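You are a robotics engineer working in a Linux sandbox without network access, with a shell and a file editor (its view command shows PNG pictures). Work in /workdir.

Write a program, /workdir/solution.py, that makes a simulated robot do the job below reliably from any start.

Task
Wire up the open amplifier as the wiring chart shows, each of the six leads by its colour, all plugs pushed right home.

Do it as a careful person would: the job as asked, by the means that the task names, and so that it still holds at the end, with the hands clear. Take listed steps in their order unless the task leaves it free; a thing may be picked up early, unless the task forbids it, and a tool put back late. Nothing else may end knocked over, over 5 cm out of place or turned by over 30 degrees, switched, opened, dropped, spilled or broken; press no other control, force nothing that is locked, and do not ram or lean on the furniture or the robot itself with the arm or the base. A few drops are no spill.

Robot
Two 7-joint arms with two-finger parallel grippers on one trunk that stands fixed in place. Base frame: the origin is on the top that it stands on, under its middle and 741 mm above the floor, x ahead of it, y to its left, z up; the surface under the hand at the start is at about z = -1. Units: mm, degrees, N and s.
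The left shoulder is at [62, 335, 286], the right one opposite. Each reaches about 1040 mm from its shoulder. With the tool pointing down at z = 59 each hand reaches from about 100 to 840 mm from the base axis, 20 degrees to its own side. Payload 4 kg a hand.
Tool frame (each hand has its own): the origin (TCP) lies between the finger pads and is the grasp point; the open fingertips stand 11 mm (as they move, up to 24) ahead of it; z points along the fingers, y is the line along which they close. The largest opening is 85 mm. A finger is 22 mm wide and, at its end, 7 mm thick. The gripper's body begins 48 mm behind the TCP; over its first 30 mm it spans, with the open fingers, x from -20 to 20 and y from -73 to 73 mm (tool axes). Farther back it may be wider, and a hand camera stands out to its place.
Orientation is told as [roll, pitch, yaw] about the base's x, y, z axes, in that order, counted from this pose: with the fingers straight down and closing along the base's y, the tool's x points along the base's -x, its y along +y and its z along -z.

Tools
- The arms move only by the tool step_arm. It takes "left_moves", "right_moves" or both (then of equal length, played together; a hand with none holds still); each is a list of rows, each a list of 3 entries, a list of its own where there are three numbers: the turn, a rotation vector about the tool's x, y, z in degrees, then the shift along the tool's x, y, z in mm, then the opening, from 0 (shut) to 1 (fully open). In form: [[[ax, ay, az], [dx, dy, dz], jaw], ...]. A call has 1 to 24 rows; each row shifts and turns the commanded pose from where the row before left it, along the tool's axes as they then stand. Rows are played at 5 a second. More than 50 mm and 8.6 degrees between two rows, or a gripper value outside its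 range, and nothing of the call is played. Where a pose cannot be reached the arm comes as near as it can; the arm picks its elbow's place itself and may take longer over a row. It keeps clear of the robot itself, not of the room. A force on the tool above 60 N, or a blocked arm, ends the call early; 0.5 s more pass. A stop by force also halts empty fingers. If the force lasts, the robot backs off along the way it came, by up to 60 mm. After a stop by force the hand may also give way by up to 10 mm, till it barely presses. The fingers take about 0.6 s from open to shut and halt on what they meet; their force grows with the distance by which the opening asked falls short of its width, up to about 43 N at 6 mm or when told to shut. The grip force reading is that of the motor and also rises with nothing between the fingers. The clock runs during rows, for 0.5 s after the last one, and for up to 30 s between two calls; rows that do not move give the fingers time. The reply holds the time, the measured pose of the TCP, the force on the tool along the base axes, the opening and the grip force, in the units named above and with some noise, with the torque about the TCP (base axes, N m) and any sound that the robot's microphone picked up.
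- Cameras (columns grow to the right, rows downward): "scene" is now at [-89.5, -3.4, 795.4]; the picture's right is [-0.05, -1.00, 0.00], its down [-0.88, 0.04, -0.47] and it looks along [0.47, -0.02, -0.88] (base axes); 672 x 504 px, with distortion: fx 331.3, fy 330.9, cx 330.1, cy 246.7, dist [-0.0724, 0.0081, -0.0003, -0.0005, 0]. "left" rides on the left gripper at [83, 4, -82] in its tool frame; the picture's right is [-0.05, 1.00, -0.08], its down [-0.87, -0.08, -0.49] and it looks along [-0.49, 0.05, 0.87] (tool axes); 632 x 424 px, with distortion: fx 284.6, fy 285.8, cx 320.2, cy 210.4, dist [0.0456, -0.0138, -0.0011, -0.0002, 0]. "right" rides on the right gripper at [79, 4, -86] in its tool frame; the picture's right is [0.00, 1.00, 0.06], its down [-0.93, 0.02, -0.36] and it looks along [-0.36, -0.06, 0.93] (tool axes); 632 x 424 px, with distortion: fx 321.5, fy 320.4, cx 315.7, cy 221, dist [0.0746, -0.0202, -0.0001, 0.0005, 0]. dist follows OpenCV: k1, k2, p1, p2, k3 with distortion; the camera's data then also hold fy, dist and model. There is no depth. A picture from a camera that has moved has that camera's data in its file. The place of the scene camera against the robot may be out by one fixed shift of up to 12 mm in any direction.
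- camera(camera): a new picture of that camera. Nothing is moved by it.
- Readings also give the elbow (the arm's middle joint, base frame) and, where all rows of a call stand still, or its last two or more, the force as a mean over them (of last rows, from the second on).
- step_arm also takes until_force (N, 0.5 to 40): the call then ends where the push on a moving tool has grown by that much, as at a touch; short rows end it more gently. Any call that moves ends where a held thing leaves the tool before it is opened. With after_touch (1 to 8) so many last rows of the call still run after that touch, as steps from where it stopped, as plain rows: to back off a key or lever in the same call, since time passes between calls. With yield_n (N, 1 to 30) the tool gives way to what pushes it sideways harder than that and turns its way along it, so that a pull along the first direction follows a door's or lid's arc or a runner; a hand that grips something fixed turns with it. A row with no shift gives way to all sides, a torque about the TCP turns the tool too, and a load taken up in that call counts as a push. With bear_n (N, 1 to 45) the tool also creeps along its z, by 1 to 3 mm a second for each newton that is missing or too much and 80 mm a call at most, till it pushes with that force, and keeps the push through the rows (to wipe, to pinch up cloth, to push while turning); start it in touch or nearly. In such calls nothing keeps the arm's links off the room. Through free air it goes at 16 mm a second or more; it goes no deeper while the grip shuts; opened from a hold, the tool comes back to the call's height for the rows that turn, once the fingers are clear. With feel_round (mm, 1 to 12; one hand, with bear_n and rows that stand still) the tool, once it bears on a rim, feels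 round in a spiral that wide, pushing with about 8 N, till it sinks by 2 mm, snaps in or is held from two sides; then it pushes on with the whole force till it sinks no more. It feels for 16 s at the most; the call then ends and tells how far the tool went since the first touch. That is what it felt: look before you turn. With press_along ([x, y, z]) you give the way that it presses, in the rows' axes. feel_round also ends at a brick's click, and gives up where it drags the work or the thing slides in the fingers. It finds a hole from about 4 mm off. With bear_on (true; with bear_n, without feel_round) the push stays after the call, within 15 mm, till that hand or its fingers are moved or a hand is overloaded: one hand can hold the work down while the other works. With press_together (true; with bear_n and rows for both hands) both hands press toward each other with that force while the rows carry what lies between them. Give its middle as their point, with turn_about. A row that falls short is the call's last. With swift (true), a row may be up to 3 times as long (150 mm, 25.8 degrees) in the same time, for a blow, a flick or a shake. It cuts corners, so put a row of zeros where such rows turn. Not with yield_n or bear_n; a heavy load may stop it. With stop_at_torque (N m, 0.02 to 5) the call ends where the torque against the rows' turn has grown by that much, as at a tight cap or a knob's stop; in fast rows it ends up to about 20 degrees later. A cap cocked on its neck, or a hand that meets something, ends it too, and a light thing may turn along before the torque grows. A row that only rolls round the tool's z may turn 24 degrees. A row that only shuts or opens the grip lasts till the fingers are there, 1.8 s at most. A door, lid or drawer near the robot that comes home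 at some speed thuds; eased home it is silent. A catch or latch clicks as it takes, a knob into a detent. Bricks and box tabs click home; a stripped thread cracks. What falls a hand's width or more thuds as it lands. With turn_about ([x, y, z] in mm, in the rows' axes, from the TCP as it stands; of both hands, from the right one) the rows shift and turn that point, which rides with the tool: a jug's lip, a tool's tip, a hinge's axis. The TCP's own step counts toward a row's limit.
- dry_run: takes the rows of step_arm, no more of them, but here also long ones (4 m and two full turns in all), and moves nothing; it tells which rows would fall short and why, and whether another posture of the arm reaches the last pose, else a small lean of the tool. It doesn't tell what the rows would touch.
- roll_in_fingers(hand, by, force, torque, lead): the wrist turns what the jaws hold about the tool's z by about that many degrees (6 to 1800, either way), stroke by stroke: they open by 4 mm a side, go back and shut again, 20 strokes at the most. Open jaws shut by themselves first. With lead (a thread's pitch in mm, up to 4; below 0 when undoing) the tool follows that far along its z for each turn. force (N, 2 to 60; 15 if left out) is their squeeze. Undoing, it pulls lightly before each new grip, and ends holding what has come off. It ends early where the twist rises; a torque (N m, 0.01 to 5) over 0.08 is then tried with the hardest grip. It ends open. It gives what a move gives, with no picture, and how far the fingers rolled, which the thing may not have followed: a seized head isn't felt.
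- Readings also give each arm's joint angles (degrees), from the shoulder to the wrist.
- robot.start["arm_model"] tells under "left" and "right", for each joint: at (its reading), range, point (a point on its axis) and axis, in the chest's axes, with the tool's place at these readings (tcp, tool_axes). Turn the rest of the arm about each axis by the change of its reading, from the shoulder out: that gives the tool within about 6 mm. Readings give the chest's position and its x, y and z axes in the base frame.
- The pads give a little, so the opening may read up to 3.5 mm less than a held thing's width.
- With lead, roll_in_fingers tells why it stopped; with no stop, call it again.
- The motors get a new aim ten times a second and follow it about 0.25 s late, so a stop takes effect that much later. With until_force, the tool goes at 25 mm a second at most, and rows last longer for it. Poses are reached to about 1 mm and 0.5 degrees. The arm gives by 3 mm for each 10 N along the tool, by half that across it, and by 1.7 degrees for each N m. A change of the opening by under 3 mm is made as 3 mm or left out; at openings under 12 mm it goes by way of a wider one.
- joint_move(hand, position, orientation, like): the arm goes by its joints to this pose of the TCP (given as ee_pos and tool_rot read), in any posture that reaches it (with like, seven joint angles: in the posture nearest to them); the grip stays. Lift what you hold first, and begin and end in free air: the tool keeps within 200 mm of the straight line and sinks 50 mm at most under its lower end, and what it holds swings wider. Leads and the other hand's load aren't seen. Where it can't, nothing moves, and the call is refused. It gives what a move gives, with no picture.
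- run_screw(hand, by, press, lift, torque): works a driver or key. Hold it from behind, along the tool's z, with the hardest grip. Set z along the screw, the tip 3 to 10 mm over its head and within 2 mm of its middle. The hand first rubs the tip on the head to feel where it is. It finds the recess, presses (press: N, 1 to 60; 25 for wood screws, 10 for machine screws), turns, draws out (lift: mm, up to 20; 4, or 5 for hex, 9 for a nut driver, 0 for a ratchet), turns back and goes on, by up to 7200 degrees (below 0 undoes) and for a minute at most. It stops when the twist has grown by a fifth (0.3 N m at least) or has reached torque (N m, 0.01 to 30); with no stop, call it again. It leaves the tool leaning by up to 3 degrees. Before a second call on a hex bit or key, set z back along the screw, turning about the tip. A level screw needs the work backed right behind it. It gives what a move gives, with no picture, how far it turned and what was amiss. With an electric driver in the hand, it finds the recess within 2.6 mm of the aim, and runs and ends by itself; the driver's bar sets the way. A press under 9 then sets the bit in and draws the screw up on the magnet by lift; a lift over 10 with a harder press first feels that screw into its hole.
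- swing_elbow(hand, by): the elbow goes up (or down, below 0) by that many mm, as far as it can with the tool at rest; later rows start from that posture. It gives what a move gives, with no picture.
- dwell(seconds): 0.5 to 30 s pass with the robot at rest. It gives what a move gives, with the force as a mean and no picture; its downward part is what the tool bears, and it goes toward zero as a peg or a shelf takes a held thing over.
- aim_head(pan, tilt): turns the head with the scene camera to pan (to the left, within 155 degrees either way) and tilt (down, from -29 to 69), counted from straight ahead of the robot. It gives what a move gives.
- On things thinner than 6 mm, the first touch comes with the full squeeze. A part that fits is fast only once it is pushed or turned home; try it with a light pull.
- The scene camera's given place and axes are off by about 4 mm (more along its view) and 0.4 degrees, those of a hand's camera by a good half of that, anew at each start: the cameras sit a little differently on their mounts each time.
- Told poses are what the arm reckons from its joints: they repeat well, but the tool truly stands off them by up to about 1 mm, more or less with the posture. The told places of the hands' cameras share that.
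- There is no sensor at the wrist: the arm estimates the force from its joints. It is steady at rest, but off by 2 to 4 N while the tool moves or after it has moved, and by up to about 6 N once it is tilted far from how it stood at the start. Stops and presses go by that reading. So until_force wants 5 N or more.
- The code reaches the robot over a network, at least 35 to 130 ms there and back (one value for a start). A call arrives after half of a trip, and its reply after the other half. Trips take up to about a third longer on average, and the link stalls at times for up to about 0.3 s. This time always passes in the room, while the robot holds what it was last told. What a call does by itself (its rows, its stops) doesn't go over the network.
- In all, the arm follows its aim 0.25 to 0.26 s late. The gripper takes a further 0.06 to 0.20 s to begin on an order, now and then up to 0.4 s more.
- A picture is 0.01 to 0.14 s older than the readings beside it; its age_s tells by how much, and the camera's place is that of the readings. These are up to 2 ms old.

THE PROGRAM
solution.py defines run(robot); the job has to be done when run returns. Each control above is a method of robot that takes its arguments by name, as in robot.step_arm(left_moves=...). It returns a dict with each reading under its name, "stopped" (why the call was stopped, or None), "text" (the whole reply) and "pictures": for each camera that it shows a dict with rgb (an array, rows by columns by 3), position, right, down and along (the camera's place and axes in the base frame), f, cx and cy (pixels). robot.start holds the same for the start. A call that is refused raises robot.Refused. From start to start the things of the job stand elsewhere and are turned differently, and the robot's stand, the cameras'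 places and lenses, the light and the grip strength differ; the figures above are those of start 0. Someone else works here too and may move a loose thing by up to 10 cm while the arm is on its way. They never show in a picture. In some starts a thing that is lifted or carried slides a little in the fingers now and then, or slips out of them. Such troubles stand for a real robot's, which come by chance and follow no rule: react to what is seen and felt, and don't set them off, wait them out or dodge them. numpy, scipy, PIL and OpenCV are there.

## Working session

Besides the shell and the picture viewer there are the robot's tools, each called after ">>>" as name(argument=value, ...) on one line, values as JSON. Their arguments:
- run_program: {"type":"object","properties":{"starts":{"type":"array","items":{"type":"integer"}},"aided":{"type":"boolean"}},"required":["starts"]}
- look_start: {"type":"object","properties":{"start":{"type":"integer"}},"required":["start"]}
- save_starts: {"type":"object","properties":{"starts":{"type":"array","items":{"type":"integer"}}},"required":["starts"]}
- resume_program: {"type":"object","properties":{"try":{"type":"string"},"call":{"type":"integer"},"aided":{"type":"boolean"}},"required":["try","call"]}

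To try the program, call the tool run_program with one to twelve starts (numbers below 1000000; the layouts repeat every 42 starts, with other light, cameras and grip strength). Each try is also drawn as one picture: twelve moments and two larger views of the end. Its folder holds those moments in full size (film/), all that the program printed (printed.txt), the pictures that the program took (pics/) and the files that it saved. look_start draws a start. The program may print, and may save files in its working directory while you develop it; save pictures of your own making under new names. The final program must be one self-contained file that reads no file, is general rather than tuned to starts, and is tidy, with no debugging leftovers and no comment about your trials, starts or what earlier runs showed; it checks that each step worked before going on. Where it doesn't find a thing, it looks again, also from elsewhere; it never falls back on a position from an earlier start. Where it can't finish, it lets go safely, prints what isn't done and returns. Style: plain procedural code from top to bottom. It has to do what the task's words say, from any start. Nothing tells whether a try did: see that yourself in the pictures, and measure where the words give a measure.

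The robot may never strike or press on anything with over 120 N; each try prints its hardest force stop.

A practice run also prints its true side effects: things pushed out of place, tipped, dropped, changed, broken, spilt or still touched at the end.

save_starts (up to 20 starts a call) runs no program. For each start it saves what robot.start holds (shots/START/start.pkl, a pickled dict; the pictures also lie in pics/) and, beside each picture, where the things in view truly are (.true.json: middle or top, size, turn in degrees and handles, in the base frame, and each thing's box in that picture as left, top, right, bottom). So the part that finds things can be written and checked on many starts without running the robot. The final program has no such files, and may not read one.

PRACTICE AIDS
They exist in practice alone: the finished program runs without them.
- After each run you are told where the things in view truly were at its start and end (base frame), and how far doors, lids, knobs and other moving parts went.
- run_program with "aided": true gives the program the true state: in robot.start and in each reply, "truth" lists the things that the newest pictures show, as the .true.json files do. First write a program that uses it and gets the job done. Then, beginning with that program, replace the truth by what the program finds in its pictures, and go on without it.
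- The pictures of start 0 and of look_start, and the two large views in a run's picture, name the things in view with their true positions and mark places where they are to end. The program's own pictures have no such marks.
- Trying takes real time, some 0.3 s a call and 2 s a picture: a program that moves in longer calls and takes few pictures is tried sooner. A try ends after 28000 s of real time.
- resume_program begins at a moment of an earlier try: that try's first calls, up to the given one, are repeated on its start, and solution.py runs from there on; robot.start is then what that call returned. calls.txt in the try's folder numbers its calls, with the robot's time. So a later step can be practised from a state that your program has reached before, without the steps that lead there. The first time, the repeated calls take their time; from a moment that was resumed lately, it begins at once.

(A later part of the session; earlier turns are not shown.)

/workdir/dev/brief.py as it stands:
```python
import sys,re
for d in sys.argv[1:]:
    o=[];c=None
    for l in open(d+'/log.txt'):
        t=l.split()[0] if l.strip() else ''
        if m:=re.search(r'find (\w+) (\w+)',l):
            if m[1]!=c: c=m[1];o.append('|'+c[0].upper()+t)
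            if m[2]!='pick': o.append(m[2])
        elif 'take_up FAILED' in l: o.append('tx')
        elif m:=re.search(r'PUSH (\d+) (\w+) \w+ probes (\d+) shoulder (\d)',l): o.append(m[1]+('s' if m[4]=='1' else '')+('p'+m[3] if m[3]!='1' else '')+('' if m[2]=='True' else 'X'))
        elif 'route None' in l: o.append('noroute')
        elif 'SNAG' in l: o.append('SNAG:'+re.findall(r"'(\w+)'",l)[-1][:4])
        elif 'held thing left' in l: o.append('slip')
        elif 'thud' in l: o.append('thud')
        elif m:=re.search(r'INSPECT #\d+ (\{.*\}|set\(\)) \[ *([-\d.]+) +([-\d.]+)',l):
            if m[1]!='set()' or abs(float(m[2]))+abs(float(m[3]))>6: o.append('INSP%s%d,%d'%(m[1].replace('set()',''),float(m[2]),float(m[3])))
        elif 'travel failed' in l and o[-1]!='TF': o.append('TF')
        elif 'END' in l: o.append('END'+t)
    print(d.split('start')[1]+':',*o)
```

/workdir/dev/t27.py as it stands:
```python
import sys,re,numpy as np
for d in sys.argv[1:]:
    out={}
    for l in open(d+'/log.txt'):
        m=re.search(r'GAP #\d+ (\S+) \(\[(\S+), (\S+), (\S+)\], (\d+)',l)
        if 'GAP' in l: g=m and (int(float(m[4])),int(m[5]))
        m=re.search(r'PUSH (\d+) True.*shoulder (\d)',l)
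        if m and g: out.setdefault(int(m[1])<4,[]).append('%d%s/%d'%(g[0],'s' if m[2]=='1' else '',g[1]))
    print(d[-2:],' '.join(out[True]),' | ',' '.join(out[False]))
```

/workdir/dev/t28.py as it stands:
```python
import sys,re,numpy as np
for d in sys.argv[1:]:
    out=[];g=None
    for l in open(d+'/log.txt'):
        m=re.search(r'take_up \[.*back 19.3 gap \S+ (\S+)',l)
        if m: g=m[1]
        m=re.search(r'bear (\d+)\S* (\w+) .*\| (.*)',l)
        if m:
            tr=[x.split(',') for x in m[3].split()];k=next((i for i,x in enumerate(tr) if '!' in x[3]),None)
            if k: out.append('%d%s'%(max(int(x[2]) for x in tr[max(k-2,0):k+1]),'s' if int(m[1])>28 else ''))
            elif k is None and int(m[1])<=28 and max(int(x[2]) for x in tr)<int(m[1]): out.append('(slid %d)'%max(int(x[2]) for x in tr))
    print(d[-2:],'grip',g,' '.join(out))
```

>>> run_program(starts=[96,97,99,100,102,103,126,129,132,133,134,136], aided=true)

```text
start 96: the program ran to its end; ended at 1872 s after 1032 calls; force stops 0; side effects: none; picture: runs/028_start96/film.png
truly, at the start (base frame, mm): red lead middle [142.0, 28.0, 1.0]; red plug middle [101.0, 91.0, 5.0], turned 91.0 degrees; red plug middle [143.0, 112.0, 5.0], turned 17.0 degrees; white lead middle [351.0, 537.0, 1.0]; white plug middle [306.0, 476.0, 5.0], turned -20.0 degrees; white plug middle [362.0, 455.0, 5.0], turned -161.0 degrees; green lead middle [363.0, -66.0, 1.0]; green plug middle [311.0, -24.0, 5.0], turned -154.0 degrees; green plug middle [322.0, 18.0, 5.0], turned 105.0 degrees; blue lead middle [409.0, 593.0, 1.0]; blue plug middle [388.0, 531.0, 5.0], turned 145.0 degrees; blue plug middle [399.0, 508.0, 5.0], turned 163.0 degrees; purple lead middle [432.0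, -53.0, 1.0]; purple plug middle [388.0, 36.0, 5.0], turned -169.0 degrees; purple plug middle [480.0, -2.0, 5.0], turned -161.0 degrees; open amplifier middle [328.0, 245.0, 31.0], turned -81.0 degrees
truly, at the end (base frame, mm): yellow lead middle [383.0, 327.0, 79.0]; yellow plug middle [348.0, 341.0, 58.0], turned -161.0 degrees; yellow plug middle [358.0, 277.0, 58.0], turned -71.0 degrees; red lead middle [312.0, 200.0, 92.0]; red plug middle [367.0, 224.0, 58.0], turned -68.0 degrees; red plug middle [310.0, 192.0, 58.0], turned 162.0 degrees; white lead middle [264.0, 359.0, 105.0]; white plug middle [259.0, 295.0, 55.0], turned -141.0 degrees; white plug middle [248.0, 364.0, 55.0], turned -48.0 degrees; green lead middle [241.0, 195.0, 88.0]; green plug middle [263.0, 184.0, 56.0], turned 154.0 degrees; green plug middle [267.0, 246.0, 55.0], turned 136.0 degrees; blue lead middle [317.0, 140.0, 69.0]; blue plug middle [283.0, 141.0, 58.0], turned -13.0 degrees; blue plug middle [377.0, 162.0, 58.0], turned 92.0 degrees; purple lead middle [326.0, 142.0, 92.0]

start 97: the program ran to its end; ended at 1659 s after 904 calls; force stops 0; side effects: none; picture: runs/028_start97/film.png
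truly, at the start (base frame, mm): yellow lead middle [155.0, 140.0, -4.0]; yellow plug middle [127.0, 68.0, 0.0], turned 154.0 degrees; yellow plug middle [147.0, 71.0, 0.0], turned -12.0 degrees; red lead middle [107.0, -227.0, -4.0]; red plug middle [58.0, -152.0, 0.0], turned 75.0 degrees; red plug middle [161.0, -164.0, 0.0], turned -11.0 degrees; white lead middle [378.0, 319.0, -4.0]; white plug middle [332.0, 256.0, 0.0], turned -180.0 degrees; white plug middle [408.0, 235.0, 0.0], turned -178.0 degrees; green lead middle [262.0, -309.0, -4.0]; green plug middle [288.0, -254.0, 0.0], turned 118.0 degrees; green plug middle [321.0, -243.0, 0.0], turned -27.0 degrees; blue lead middle [507.0, 290.0, -4.0]; blue plug middle [462.0, 238.0, 0.0], turned -45.0 degrees; blue plug middle [476.0, 221.0, 0.0], turned -22.0 degrees; purple lead middle [447.0, -290.0, -4.0]
truly, at the end (base frame, mm): yellow lead middle [367.0, 41.0, 77.0]; yellow plug middle [348.0, -8.0, 45.0], turned -80.0 degrees; red lead middle [290.0, -71.0, 88.0]; white lead middle [299.0, 60.0, 92.0]; white plug middle [270.0, 84.0, 43.0], turned 125.0 degrees; white plug middle [267.0, 25.0, 43.0], turned -8.0 degrees; green lead middle [286.0, -51.0, 95.0]; green plug middle [265.0, -18.0, 43.0], turned -172.0 degrees; blue lead middle [302.0, -136.0, 94.0]; blue plug middle [262.0, -110.0, 46.0], turned -23.0 degrees; purple lead middle [300.0, -126.0, 110.0]; purple plug middle [342.0, -150.0, 45.0], turned 126.0 degrees; purple plug middle [260.0, -149.0, 45.0], turned 1.0 degrees

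start 99: the program ran to its end; ended at 2207 s after 1131 calls; force stops 0; side effects: none; picture: runs/028_start99/film.png
truly, at the start (base frame, mm): yellow lead middle [45.0, 167.0, 2.0]; yellow plug middle [59.0, 82.0, 5.0], turned 45.0 degrees; yellow plug middle [59.0, 117.0, 5.0], turned -21.0 degrees; red lead middle [224.0, -287.0, 3.0]; red plug middle [173.0, -227.0, 5.0], turned 26.0 degrees; red plug middle [209.0, -211.0, 5.0], turned 26.0 degrees; white lead middle [247.0, 316.0, 2.0]; white plug middle [219.0, 251.0, 5.0], turned -149.0 degrees; white plug middle [301.0, 237.0, 5.0], turned 33.0 degrees; green lead middle [279.0, -288.0, 4.0]; green plug middle [268.0, -236.0, 5.0], turned -154.0 degrees; green plug middle [262.0, -203.0, 5.0], turned -153.0 degrees; blue lead middle [344.0, 328.0, 2.0]; blue plug middle [358.0, 250.0, 5.0], turned 42.0 degrees; blue plug middle [380.0, 266.0, 5.0], turned 175.0 degrees; purple lead middle [400.0, -299.0, 2.0]
truly, at the end (base frame, mm): yellow lead middle [275.0, 101.0, 85.0]; yellow plug middle [290.0, 54.0, 56.0], turned -100.0 degrees; yellow plug middle [284.0, 115.0, 56.0], turned -146.0 degrees; red lead middle [275.0, -9.0, 60.0]; red plug middle [240.0, -25.0, 56.0], turned 177.0 degrees; red plug middle [295.0, 3.0, 56.0], turned -29.0 degrees; white lead middle [213.0, 101.0, 69.0]; white plug middle [190.0, 142.0, 53.0], turned -13.0 degrees; white plug middle [197.0, 76.0, 53.0], turned -168.0 degrees; green lead middle [220.0, 7.0, 118.0]; green plug middle [202.0, 29.0, 53.0], turned -178.0 degrees; green plug middle [195.0, -29.0, 53.0], turned 64.0 degrees; blue lead middle [242.0, -82.0, 75.0]; blue plug middle [301.0, -57.0, 56.0], turned -81.0 degrees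; blue plug middle [212.0, -71.0, 56.0], turned -10.0 degrees; purple lead middle [259.0, -117.0, 120.0]

start 100: the program ran to its end; ended at 2038 s after 1089 calls; force stops 0; side effects: none; picture: runs/028_start100/film.png
truly, at the start (base frame, mm): yellow lead middle [176.0, 276.0, -1.0]; yellow plug middle [153.0, 199.0, 3.0], turned 9.0 degrees; yellow plug middle [250.0, 217.0, 3.0], turned -142.0 degrees; red lead middle [192.0, -292.0, 6.0]; red plug middle [212.0, -213.0, 3.0], turned -176.0 degrees; red plug middle [198.0, -234.0, 3.0], turned -174.0 degrees; white lead middle [285.0, 262.0, -1.0]; white plug middle [308.0, 213.0, 3.0], turned -131.0 degrees; white plug middle [348.0, 191.0, 3.0], turned -150.0 degrees; green lead middle [322.0, -348.0, -1.0]; green plug middle [318.0, -245.0, 3.0], turned 173.0 degrees; green plug middle [388.0, -318.0, 3.0], turned -28.0 degrees; blue lead middle [481.0, 379.0, -1.0]; blue plug middle [435.0, 311.0, 3.0], turned 164.0 degrees; blue plug middle [506.0, 304.0, 3.0], turned -29.0 degrees; purple lead middle [470.0, -284.0, -1.0]
truly, at the end (base frame, mm): yellow lead middle [379.0, 43.0, 67.0]; yellow plug middle [377.0, 27.0, 52.0], turned -53.0 degrees; yellow plug middle [374.0, 87.0, 52.0], turned -164.0 degrees; red lead middle [357.0, -44.0, 110.0]; red plug middle [378.0, -24.0, 52.0], turned 104.0 degrees; red plug middle [323.0, -47.0, 52.0], turned 163.0 degrees; white lead middle [303.0, 65.0, 66.0]; white plug middle [287.0, 55.0, 50.0], turned 146.0 degrees; white plug middle [285.0, 119.0, 50.0], turned -171.0 degrees; green lead middle [271.0, -25.0, 65.0]; green plug middle [288.0, 9.0, 50.0], turned -109.0 degrees; blue lead middle [312.0, -73.0, 104.0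]; blue plug middle [380.0, -82.0, 52.0], turned -119.0 degrees; purple lead middle [329.0, -94.0, 102.0]; purple plug middle [382.0, -126.0, 52.0], turned 98.0 degrees; purple plug middle [293.0, -132.0, 52.0], turned 62.0 degrees

start 102: the program ran to its end; ended at 1576 s after 836 calls; force stops 0; side effects: none; picture: runs/028_start102/film.png
truly, at the start (base frame, mm): yellow lead middle [320.0, 283.0, -6.0]; yellow plug middle [284.0, 206.0, -3.0], turned 1.0 degrees; yellow plug middle [382.0, 221.0, -3.0], turned -146.0 degrees; red lead middle [226.0, -261.0, -6.0]; red plug middle [182.0, -221.0, -3.0], turned -10.0 degrees; red plug middle [240.0, -166.0, -3.0], turned 13.0 degrees; white lead middle [458.0, 333.0, -6.0]; white plug middle [398.0, 297.0, -3.0], turned 168.0 degrees; white plug middle [453.0, 238.0, -3.0], turned 152.0 degrees; green lead middle [288.0, -208.0, -6.0]; green plug middle [349.0, -140.0, -3.0], turned 122.0 degrees; green plug middle [325.0, -178.0, -3.0], turned 163.0 degrees; blue lead middle [527.0, 356.0, -6.0]; blue plug middle [512.0, 286.0, -3.0], turned 168.0 degrees; blue plug middle [580.0, 284.0, -3.0], turned -158.0 degrees; purple lead middle [453.0, -314.0, -6.0]
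truly, at the end (base frame, mm): yellow lead middle [386.0, 89.0, 80.0]; yellow plug middle [400.0, 105.0, 43.0], turned -156.0 degrees; red lead middle [323.0, 26.0, 101.0]; red plug middle [371.0, 6.0, 43.0], turned 149.0 degrees; red plug middle [315.0, 2.0, 43.0], turned 83.0 degrees; white lead middle [298.0, 144.0, 73.0]; white plug middle [313.0, 102.0, 41.0], turned 126.0 degrees; white plug middle [330.0, 160.0, 41.0], turned 57.0 degrees; green lead middle [324.0, 38.0, 88.0]; green plug middle [275.0, 13.0, 41.0], turned 71.0 degrees; green plug middle [301.0, 61.0, 41.0], turned -103.0 degrees; blue lead middle [302.0, -9.0, 80.0]; blue plug middle [356.0, -46.0, 43.0], turned -125.0 degrees; blue plug middle [275.0, -28.0, 44.0], turned -43.0 degrees; purple lead middle [296.0, -86.0, 62.0]; purple plug middle [264.0, -65.0, 43.0], turned 137.0 degrees

start 103: the program ran to its end; ended at 1954 s after 984 calls; force stops 0; side effects: none; picture: runs/028_start103/film.png
truly, at the start (base frame, mm): yellow lead middle [42.0, 189.0, 2.0]; yellow plug middle [68.0, 127.0, 6.0], turned -136.0 degrees; yellow plug middle [101.0, 130.0, 6.0], turned 46.0 degrees; red lead middle [227.0, -252.0, 2.0]; red plug middle [209.0, -166.0, 6.0], turned 12.0 degrees; red plug middle [272.0, -193.0, 6.0], turned 1.0 degrees; white lead middle [361.0, 352.0, 4.0]; white plug middle [329.0, 277.0, 6.0], turned -7.0 degrees; white plug middle [369.0, 273.0, 6.0], turned -8.0 degrees; green lead middle [400.0, -216.0, 2.0]; green plug middle [313.0, -196.0, 6.0], turned -113.0 degrees; green plug middle [363.0, -151.0, 6.0], turned -111.0 degrees; blue lead middle [418.0, 353.0, 3.0]; blue plug middle [439.0, 278.0, 6.0], turned 29.0 degrees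; blue plug middle [473.0, 297.0, 6.0], turned 33.0 degrees; purple lead middle [515.0, -260.0, 2.0]
truly, at the end (base frame, mm): yellow lead middle [354.0, 98.0, 67.0]; yellow plug middle [359.0, 65.0, 56.0], turned 149.0 degrees; yellow plug middle [355.0, 126.0, 57.0], turned -142.0 degrees; red lead middle [308.0, 26.0, 76.0]; red plug middle [362.0, 14.0, 56.0], turned 149.0 degrees; red plug middle [306.0, -11.0, 56.0], turned 138.0 degrees; white lead middle [248.0, 96.0, 85.0]; white plug middle [262.0, 156.0, 54.0], turned -94.0 degrees; white plug middle [267.0, 91.0, 54.0], turned -33.0 degrees; green lead middle [277.0, 36.0, 86.0]; green plug middle [261.0, -14.0, 54.0], turned -86.0 degrees; green plug middle [270.0, 44.0, 54.0], turned 162.0 degrees; blue lead middle [302.0, -23.0, 98.0]; blue plug middle [366.0, -45.0, 56.0], turned -125.0 degrees; blue plug middle [277.0, -56.0, 56.0], turned 0.0 degrees; purple lead middle [317.0, -69.0, 117.0]

start 126: the program ran to its end; ended at 1615 s after 897 calls; force stops 0; side effects: none; picture: runs/028_start126/film.png
truly, at the start (base frame, mm): yellow lead middle [219.0, 217.0, 2.0]; yellow plug middle [190.0, 173.0, 5.0], turned 163.0 degrees; yellow plug middle [180.0, 138.0, 5.0], turned -49.0 degrees; red lead middle [103.0, -96.0, 1.0]; red plug middle [110.0, -8.0, 5.0], turned 142.0 degrees; red plug middle [99.0, -64.0, 5.0], turned -132.0 degrees; white lead middle [355.0, 295.0, 2.0]; white plug middle [391.0, 230.0, 5.0], turned 87.0 degrees; white plug middle [429.0, 251.0, 5.0], turned -138.0 degrees; green lead middle [308.0, -272.0, 2.0]; green plug middle [271.0, -236.0, 5.0], turned -37.0 degrees; green plug middle [341.0, -173.0, 5.0], turned 20.0 degrees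; blue lead middle [500.0, 327.0, 2.0]; blue plug middle [449.0, 311.0, 5.0], turned -180.0 degrees; blue plug middle [476.0, 232.0, 5.0], turned 138.0 degrees; purple lead middle [379.0, -297.0, 2.0]
truly, at the end (base frame, mm): yellow lead middle [375.0, 117.0, 86.0]; yellow plug middle [387.0, 62.0, 56.0], turned -131.0 degrees; yellow plug middle [392.0, 123.0, 56.0], turned -146.0 degrees; red lead middle [335.0, 11.0, 79.0]; red plug middle [324.0, -7.0, 56.0], turned 103.0 degrees; white lead middle [303.0, 110.0, 75.0]; white plug middle [305.0, 166.0, 53.0], turned -141.0 degrees; white plug middle [300.0, 101.0, 55.0], turned 15.0 degrees; green lead middle [320.0, 32.0, 102.0]; green plug middle [296.0, 53.0, 53.0], turned -28.0 degrees; green plug middle [279.0, -3.0, 53.0], turned -64.0 degrees; blue lead middle [317.0, -47.0, 73.0]; blue plug middle [288.0, -47.0, 56.0], turned -23.0 degrees; blue plug middle [378.0, -49.0, 56.0], turned 23.0 degrees; purple lead middle [330.0, -109.0, 67.0]; purple plug middle [375.0, -94.0, 56.0], turned 141.0 degrees

start 129: the program ran to its end; ended at 1630 s after 908 calls; force stops 0; side effects: none; picture: runs/028_start129/film.png
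truly, at the start (base frame, mm): yellow lead middle [87.0, 139.0, -6.0]; yellow plug middle [112.0, 54.0, -3.0], turned 40.0 degrees; yellow plug middle [156.0, 110.0, -3.0], turned 31.0 degrees; red lead middle [268.0, -293.0, -2.0]; red plug middle [202.0, -229.0, -3.0], turned 42.0 degrees; red plug middle [246.0, -243.0, -1.0], turned 20.0 degrees; white lead middle [259.0, 293.0, -6.0]; white plug middle [245.0, 232.0, -3.0], turned -129.0 degrees; white plug middle [327.0, 222.0, -3.0], turned 58.0 degrees; green lead middle [358.0, -297.0, -2.0]; green plug middle [344.0, -201.0, -3.0], turned 3.0 degrees; green plug middle [309.0, -296.0, -3.0], turned 34.0 degrees; blue lead middle [397.0, 332.0, -6.0]; blue plug middle [352.0, 262.0, -3.0], turned -16.0 degrees; blue plug middle [453.0, 271.0, -3.0], turned -128.0 degrees; purple lead middle [392.0, -281.0, -6.0]
truly, at the end (base frame, mm): yellow lead middle [333.0, 46.0, 83.0]; yellow plug middle [343.0, 38.0, 47.0], turned 140.0 degrees; yellow plug middle [350.0, 98.0, 47.0], turned -140.0 degrees; red lead middle [274.0, -1.0, 76.0]; red plug middle [337.0, -12.0, 47.0], turned 129.0 degrees; red plug middle [278.0, -27.0, 47.0], turned 139.0 degrees; white lead middle [255.0, 90.0, 91.0]; white plug middle [266.0, 144.0, 45.0], turned -9.0 degrees; white plug middle [258.0, 80.0, 45.0], turned -80.0 degrees; green lead middle [267.0, -19.0, 68.0]; green plug middle [253.0, 34.0, 45.0], turned -70.0 degrees; green plug middle [234.0, -21.0, 45.0], turned -64.0 degrees; blue lead middle [264.0, -74.0, 98.0]; blue plug middle [241.0, -65.0, 47.0], turned -20.0 degrees; blue plug middle [330.0, -71.0, 47.0], turned 73.0 degrees; purple lead middle [280.0, -128.0, 61.0]

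start 132: the program ran to its end; ended at 1818 s after 1034 calls; force stops 0; side effects: none; picture: runs/028_start132/film.png
truly, at the start (base frame, mm): yellow lead middle [180.0, 288.0, -7.0]; yellow plug middle [125.0, 229.0, -3.0], turned -25.0 degrees; yellow plug middle [197.0, 214.0, -3.0], turned -162.0 degrees; red lead middle [82.0, -178.0, -6.0]; red plug middle [101.0, -125.0, -3.0], turned -51.0 degrees; red plug middle [126.0, -105.0, -3.0], turned 153.0 degrees; white lead middle [285.0, 315.0, -7.0]; white plug middle [288.0, 239.0, -3.0], turned 144.0 degrees; white plug middle [326.0, 248.0, -3.0], turned 177.0 degrees; green lead middle [456.0, -250.0, -5.0]; green plug middle [390.0, -187.0, -3.0], turned 49.0 degrees; green plug middle [415.0, -257.0, -3.0], turned 41.0 degrees; blue lead middle [455.0, 303.0, -6.0]; blue plug middle [436.0, 221.0, -3.0], turned -23.0 degrees; blue plug middle [423.0, 261.0, -3.0], turned 176.0 degrees; purple lead middle [506.0, -208.0, -5.0]
truly, at the end (base frame, mm): yellow lead middle [336.0, 100.0, 70.0]; yellow plug middle [363.0, 68.0, 42.0], turned 149.0 degrees; red lead middle [326.0, 21.0, 50.0]; red plug middle [332.0, 59.0, 24.0], turned 38.0 degrees; white lead middle [249.0, 101.0, 75.0]; white plug middle [279.0, 89.0, 40.0], turned -3.0 degrees; white plug middle [273.0, 148.0, 40.0], turned -147.0 degrees; green lead middle [317.0, 28.0, 86.0]; green plug middle [276.0, -7.0, 40.0], turned -57.0 degrees; green plug middle [283.0, 46.0, 40.0], turned 40.0 degrees; blue lead middle [336.0, -68.0, 69.0]; blue plug middle [372.0, -33.0, 43.0], turned -63.0 degrees; blue plug middle [291.0, -45.0, 43.0], turned -175.0 degrees; purple lead middle [342.0, -102.0, 90.0];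 purple plug middle [295.0, -84.0, 43.0], turned 117.0 degrees; purple plug middle [375.0, -73.0, 43.0], turned -133.0 degrees

start 133: the program ran to its end; ended at 2034 s after 993 calls; force stops 0; side effects: none; picture: runs/028_start133/film.png
truly, at the start (base frame, mm): yellow lead middle [11.0, 200.0, -7.0]; yellow plug middle [37.0, 110.0, -3.0], turned 160.0 degrees; yellow plug middle [79.0, 182.0, -3.0], turned 29.0 degrees; red lead middle [162.0, -323.0, -7.0]; red plug middle [139.0, -260.0, -3.0], turned 2.0 degrees; red plug middle [160.0, -239.0, -3.0], turned 19.0 degrees; white lead middle [233.0, 309.0, -7.0]; white plug middle [267.0, 215.0, -3.0], turned 38.0 degrees; white plug middle [293.0, 289.0, -3.0], turned 32.0 degrees; green lead middle [252.0, -309.0, -7.0]; green plug middle [231.0, -242.0, -3.0], turned -28.0 degrees; green plug middle [298.0, -229.0, -3.0], turned 93.0 degrees; blue lead middle [352.0, 384.0, -7.0]; blue plug middle [318.0, 299.0, -3.0], turned -7.0 degrees; blue plug middle [401.0, 324.0, -3.0], turned -168.0 degrees; purple lead middle [392.0, -346.0, -7.0]
truly, at the end (base frame, mm): yellow lead middle [257.0, 103.0, 75.0]; yellow plug middle [271.0, 46.0, 46.0], turned -64.0 degrees; yellow plug middle [268.0, 106.0, 46.0], turned -119.0 degrees; red lead middle [240.0, -2.0, 65.0]; red plug middle [274.0, -3.0, 46.0], turned 138.0 degrees; red plug middle [220.0, -27.0, 46.0], turned 152.0 degrees; white lead middle [184.0, 135.0, 86.0]; white plug middle [182.0, 72.0, 43.0], turned -142.0 degrees; white plug middle [178.0, 135.0, 43.0], turned -93.0 degrees; green lead middle [201.0, -6.0, 110.0]; green plug middle [185.0, 26.0, 43.0], turned -107.0 degrees; green plug middle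 [177.0, -30.0, 43.0], turned -150.0 degrees; blue lead middle [210.0, -47.0, 91.0]; blue plug middle [278.0, -61.0, 46.0], turned -29.0 degrees; blue plug middle [191.0, -71.0, 46.0], turned 99.0 degrees; purple lead middle [236.0, -134.0, 79.0]

start 134: the program ran to its end; ended at 2236 s after 1220 calls; force stops 0; side effects: none; picture: runs/028_start134/film.png
truly, at the start (base frame, mm): yellow lead middle [78.0, 662.0, 0.0]; yellow plug middle [58.0, 590.0, 4.0], turned 15.0 degrees; yellow plug middle [132.0, 589.0, 4.0], turned -147.0 degrees; red lead middle [165.0, 137.0, 0.0]; red plug middle [124.0, 215.0, 4.0], turned -175.0 degrees; red plug middle [229.0, 204.0, 4.0], turned -29.0 degrees; white lead middle [346.0, 768.0, 0.0]; white plug middle [299.0, 720.0, 4.0], turned -24.0 degrees; white plug middle [322.0, 679.0, 4.0], turned 156.0 degrees; green lead middle [349.0, 102.0, 1.0]; green plug middle [283.0, 154.0, 4.0], turned 55.0 degrees; green plug middle [322.0, 176.0, 4.0], turned 23.0 degrees; blue lead middle [453.0, 781.0, 0.0]; blue plug middle [416.0, 750.0, 4.0], turned -173.0 degrees; blue plug middle [444.0, 681.0, 4.0], turned 152.0 degrees; purple lead middle [390.0, 110.0, 2.0]
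truly, at the end (base frame, mm): yellow lead middle [334.0, 478.0, 78.0]; yellow plug middle [342.0, 469.0, 57.0], turned -167.0 degrees; yellow plug middle [338.0, 534.0, 57.0], turned 28.0 degrees; red lead middle [297.0, 416.0, 89.0]; red plug middle [286.0, 389.0, 57.0], turned -148.0 degrees; red plug middle [345.0, 416.0, 57.0], turned -158.0 degrees; white lead middle [231.0, 520.0, 64.0]; white plug middle [245.0, 497.0, 54.0], turned 92.0 degrees; white plug middle [241.0, 566.0, 54.0], turned 77.0 degrees; green lead middle [226.0, 398.0, 79.0]; green plug middle [239.0, 386.0, 54.0], turned 174.0 degrees; green plug middle [248.0, 447.0, 54.0], turned -85.0 degrees; blue lead middle [288.0, 339.0, 104.0]; blue plug middle [255.0, 342.0, 57.0], turned -82.0 degrees; blue plug middle [349.0, 353.0, 58.0], turned 42.0 degrees; purple lead middle [296.0, 289.0, 71.0]

start 136: the program ran to its end; ended at 1700 s after 934 calls; force stops 0; side effects: none; picture: runs/028_start136/film.png
truly, at the start (base frame, mm): red lead middle [262.0, -28.0, -3.0]; red plug middle [188.0, -9.0, 1.0], turned -105.0 degrees; red plug middle [238.0, 56.0, 1.0], turned 29.0 degrees; white lead middle [288.0, 558.0, -3.0]; white plug middle [343.0, 490.0, 1.0], turned -165.0 degrees; green lead middle [409.0, -69.0, 1.0]; green plug middle [341.0, -81.0, 1.0], turned 72.0 degrees; green plug middle [328.0, -27.0, 1.0], turned 72.0 degrees; blue lead middle [377.0, 536.0, -3.0]; blue plug middle [402.0, 453.0, 1.0], turned 42.0 degrees; blue plug middle [434.0, 495.0, 1.0], turned -154.0 degrees; purple lead middle [477.0, -94.0, -2.0]; purple plug middle [452.0, -33.0, 1.0], turned 166.0 degrees; purple plug middle [514.0, -14.0, 1.0], turned 15.0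 degrees; open amplifier middle [335.0, 245.0, 26.0], turned -89.0 degrees; wiring chart middle [571.0, 254.0, 120.0], turned -86.0 degrees
truly, at the end (base frame, mm): yellow lead middle [401.0, 319.0, 85.0]; yellow plug middle [365.0, 331.0, 50.0], turned -171.0 degrees; yellow plug middle [367.0, 271.0, 50.0], turned -85.0 degrees; red lead middle [343.0, 232.0, 56.0]; red plug middle [312.0, 199.0, 50.0], turned 103.0 degrees; red plug middle [368.0, 221.0, 50.0], turned 113.0 degrees; white lead middle [292.0, 340.0, 103.0]; white plug middle [277.0, 300.0, 48.0], turned -162.0 degrees; white plug middle [276.0, 365.0, 48.0], turned 72.0 degrees; green lead middle [301.0, 217.0, 93.0]; green plug middle [268.0, 198.0, 48.0], turned 51.0 degrees; green plug middle [278.0, 254.0, 48.0], turned 155.0 degrees; blue lead middle [306.0, 146.0, 67.0]; blue plug middle [369.0, 163.0, 50.0], turned -95.0 degrees; blue plug middle [280.0, 156.0, 50.0], turned -12.0 degrees; purple lead middle [346.0, 138.0, 81.0]
```

```bash
cd /workdir; cp -r src src_v5; python dev/brief.py runs/028*; tail -n 3 runs/028*/printed.txt | grep -B1 "Not done"; python dev/t28.py runs/028*; python dev/t27.py runs/028*; grep "AMP MOVED\|STOP\|SNAG" runs/028*/log.txt | cut -c15-170
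```

```text
100: |Y123 move 7p2 8sX 8 |R514 tx move tx drag move tx drag move SNAG:deli 4 9s |G1151 3 2 |B1347 5 10 |P1586 11 6 |W1786 move 0p2 1s END2038
102: |Y120 move 7s move 8 |R437 move 4 9 |G725 3 2 |B946 5 10 |P1182 11s 6 |W1384 0 1s END1576
103: |Y138 move tx drag move 7s 8 |R522 move 4 9 |G810 3 2 |B1005 slip 5 10 |P1247 11 6 |W1443 move move tx drag 1s move pull 0s 1 END1954
126: |Y127 7 8 |R354 4 9s |G580 3 move 2s |B827 5s move 10 |P1094 11s 6s |W1336 0 move 1s END1615
129: |Y138 move 7 8s |R396 4 9 |G600 3 2p3 |B800 thud 5 10 |P1024 11s noroute 6 |W1280 1X 0 1 END1630
132: |Y143 move 7 move 8 |R466 move 4 9 |G725 3 2 |W900 1 0 |B1124 5s 10 |P1345 slip 6p2X 6p2 11p11X move slip 11s END1818
133: |Y151 move 7 8 |W430 move 0 1 |G702 move noroute 3 2 |R1081 move 4 9 |B1372 5 move tx move tx pull 10 5 |P1818 11s 6 END2034
134: |R136 4 pull 4 9 |G442 2 move 3 |Y721 8 pull 8 pull 8 pull 7 8s |B1249 5 10p2 |W1503 0s 1s |P1712 6sp2 move tx move move move move move 11p4 END2236
136: |Y115 move 8 7s |W403 0 move tx move tx pull 0 1s |R776 4 9 |G986 2 3s |B1229 5 move 10 |P1506 6 11 END1700
96: |W114 0 1 |Y334 8s pull 8 7 |R685 4sp3 move move move pull 4sp2 9 |G1153 2 3 |B1386 5 move 10 |P1681 11 6 END1872
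97: |Y133 move noroute 7 8 |R458 move 4 9 |G720 move 3sp3 2 |B969 move 5 10 |P1240 11 6p3 |W1448 1p3 0p3 END1659
99: |Y137 move 7 8p4 |R460 4 pull 4 9p3 |G824 noroute noroute 3 noroute 2 |W1252 move 1sp4 pull 0s 1 |B1662 5 move 10 |P1960 11 move 6 END2207
00 grip 24.7 18 17 15 18s 12 19 18 17 16 17 13 19s
02 grip 31.2 33s 10 16 8 16 15 15 17 22s 16 12 25s
03 grip 41.3 20s 9 12 8 17 12 14 13 18 12 19s 15s 20
26 grip 27.4 18 20 15 17s 13 20s 18s 9 19s 19s 19 (slid 20) 32s
29 grip 33.8 13 18s 14 10 20 11 13 11 15s 14 15 13 20
32 grip 26.9 20 11 20 11 13 15 18 11 27s 18 19 26s
33 grip 30.0 10 16 20 17 12 15 13 8 12 11 11 24s 14
34 grip 32.8 11 13 13 19 19 11 12 14 11 10s 13 11 22s 35s 20s 13
36 grip 30.7 10 24s 17 16 32s 16 15 19 16s 15 13 15 13
96 grip 41.0 11 12 17s 17 16 21s 29s 10 16 19 12 17 10 17
97 grip 33.9 11 19 17 20 21s 17 13 14 7 16 18 19
99 grip 32.8 11 18 10 10 12 11 18 30s 28s 9 15 10 17 10
00 50/1 50/1 50/0 50s/1  |  52/0 52/3 52/1 52s/0 52/1 52/3
02 41/1 41/1 41/1 41s/1  |  43s/2 43/2 43/1 43/3 44/3 43/0
03 54/0 54/1 54s/1 54s/1 54/2  |  57s/3 56/1 56/0 56/0 56/4 56/3
26 53/2 53s/1 53/2 55s/1  |  56/4 56/2 56/0 56s/1 56s/2 56/3
29 45/1 45/2 45/1 45/2  |  47/3 47s/4 47/1 47/3 47/1 47/2
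32 40/1 40/1 40/1 40/1  |  42/1 42/1 42/0 25/75 43s/2 43/3
33 43/1 43/2 43/0 43/1  |  46/2 46/6 46/3 46/2 46/2 46/2 46/1
34 54/2 54/2 54s/1 54s/1  |  57/2 57/1 57/0 57/2 57/1 57/0 57/3 57s/1 57/2 58/4 57/0
36 48/1 48/1 48s/2 48/1 48s/1  |  50/1 50s/2 50/1 50/0 50/1 50/0 50/0
96 55/2 55/2 55/2 56/2  |  58s/0 58/1 58/1 58s/3 58s/3 58/4 58/2 58/2
97 43s/2 43/2 43/1 43/2  |  45/1 45/1 45/0 45/0 45/4 45/1
99 53/0 53/1 53s/0 53s/1 53/1  |  56/1 56/5 56/1 56/1 56/3 56/1 56/1
100/log.txt:  852 1638   STOP step_arm out of reach
100/log.txt:  859 1638   SNAG ['plug_in', 'deliver'] 31 40 [ 1.8  2.  -2.4] [154.6  13.3 208.3] None call 406
103/log.txt: 1106 2086   STOP step_arm stopped in row 1 (left hand): the held thing left the tool; the commanded pose is now the measured one
132/log.txt: 1416 2587   STOP step_arm stopped in row 1 (right hand): the held thing left the tool; the commanded pose is now the measured one
132/log.txt: 1798 3277   STOP step_arm stopped in row 1 (right hand): the held thing left the tool; the commanded pose is now the measured one
134/log.txt:  161  621   STOP step_arm out of reach
```

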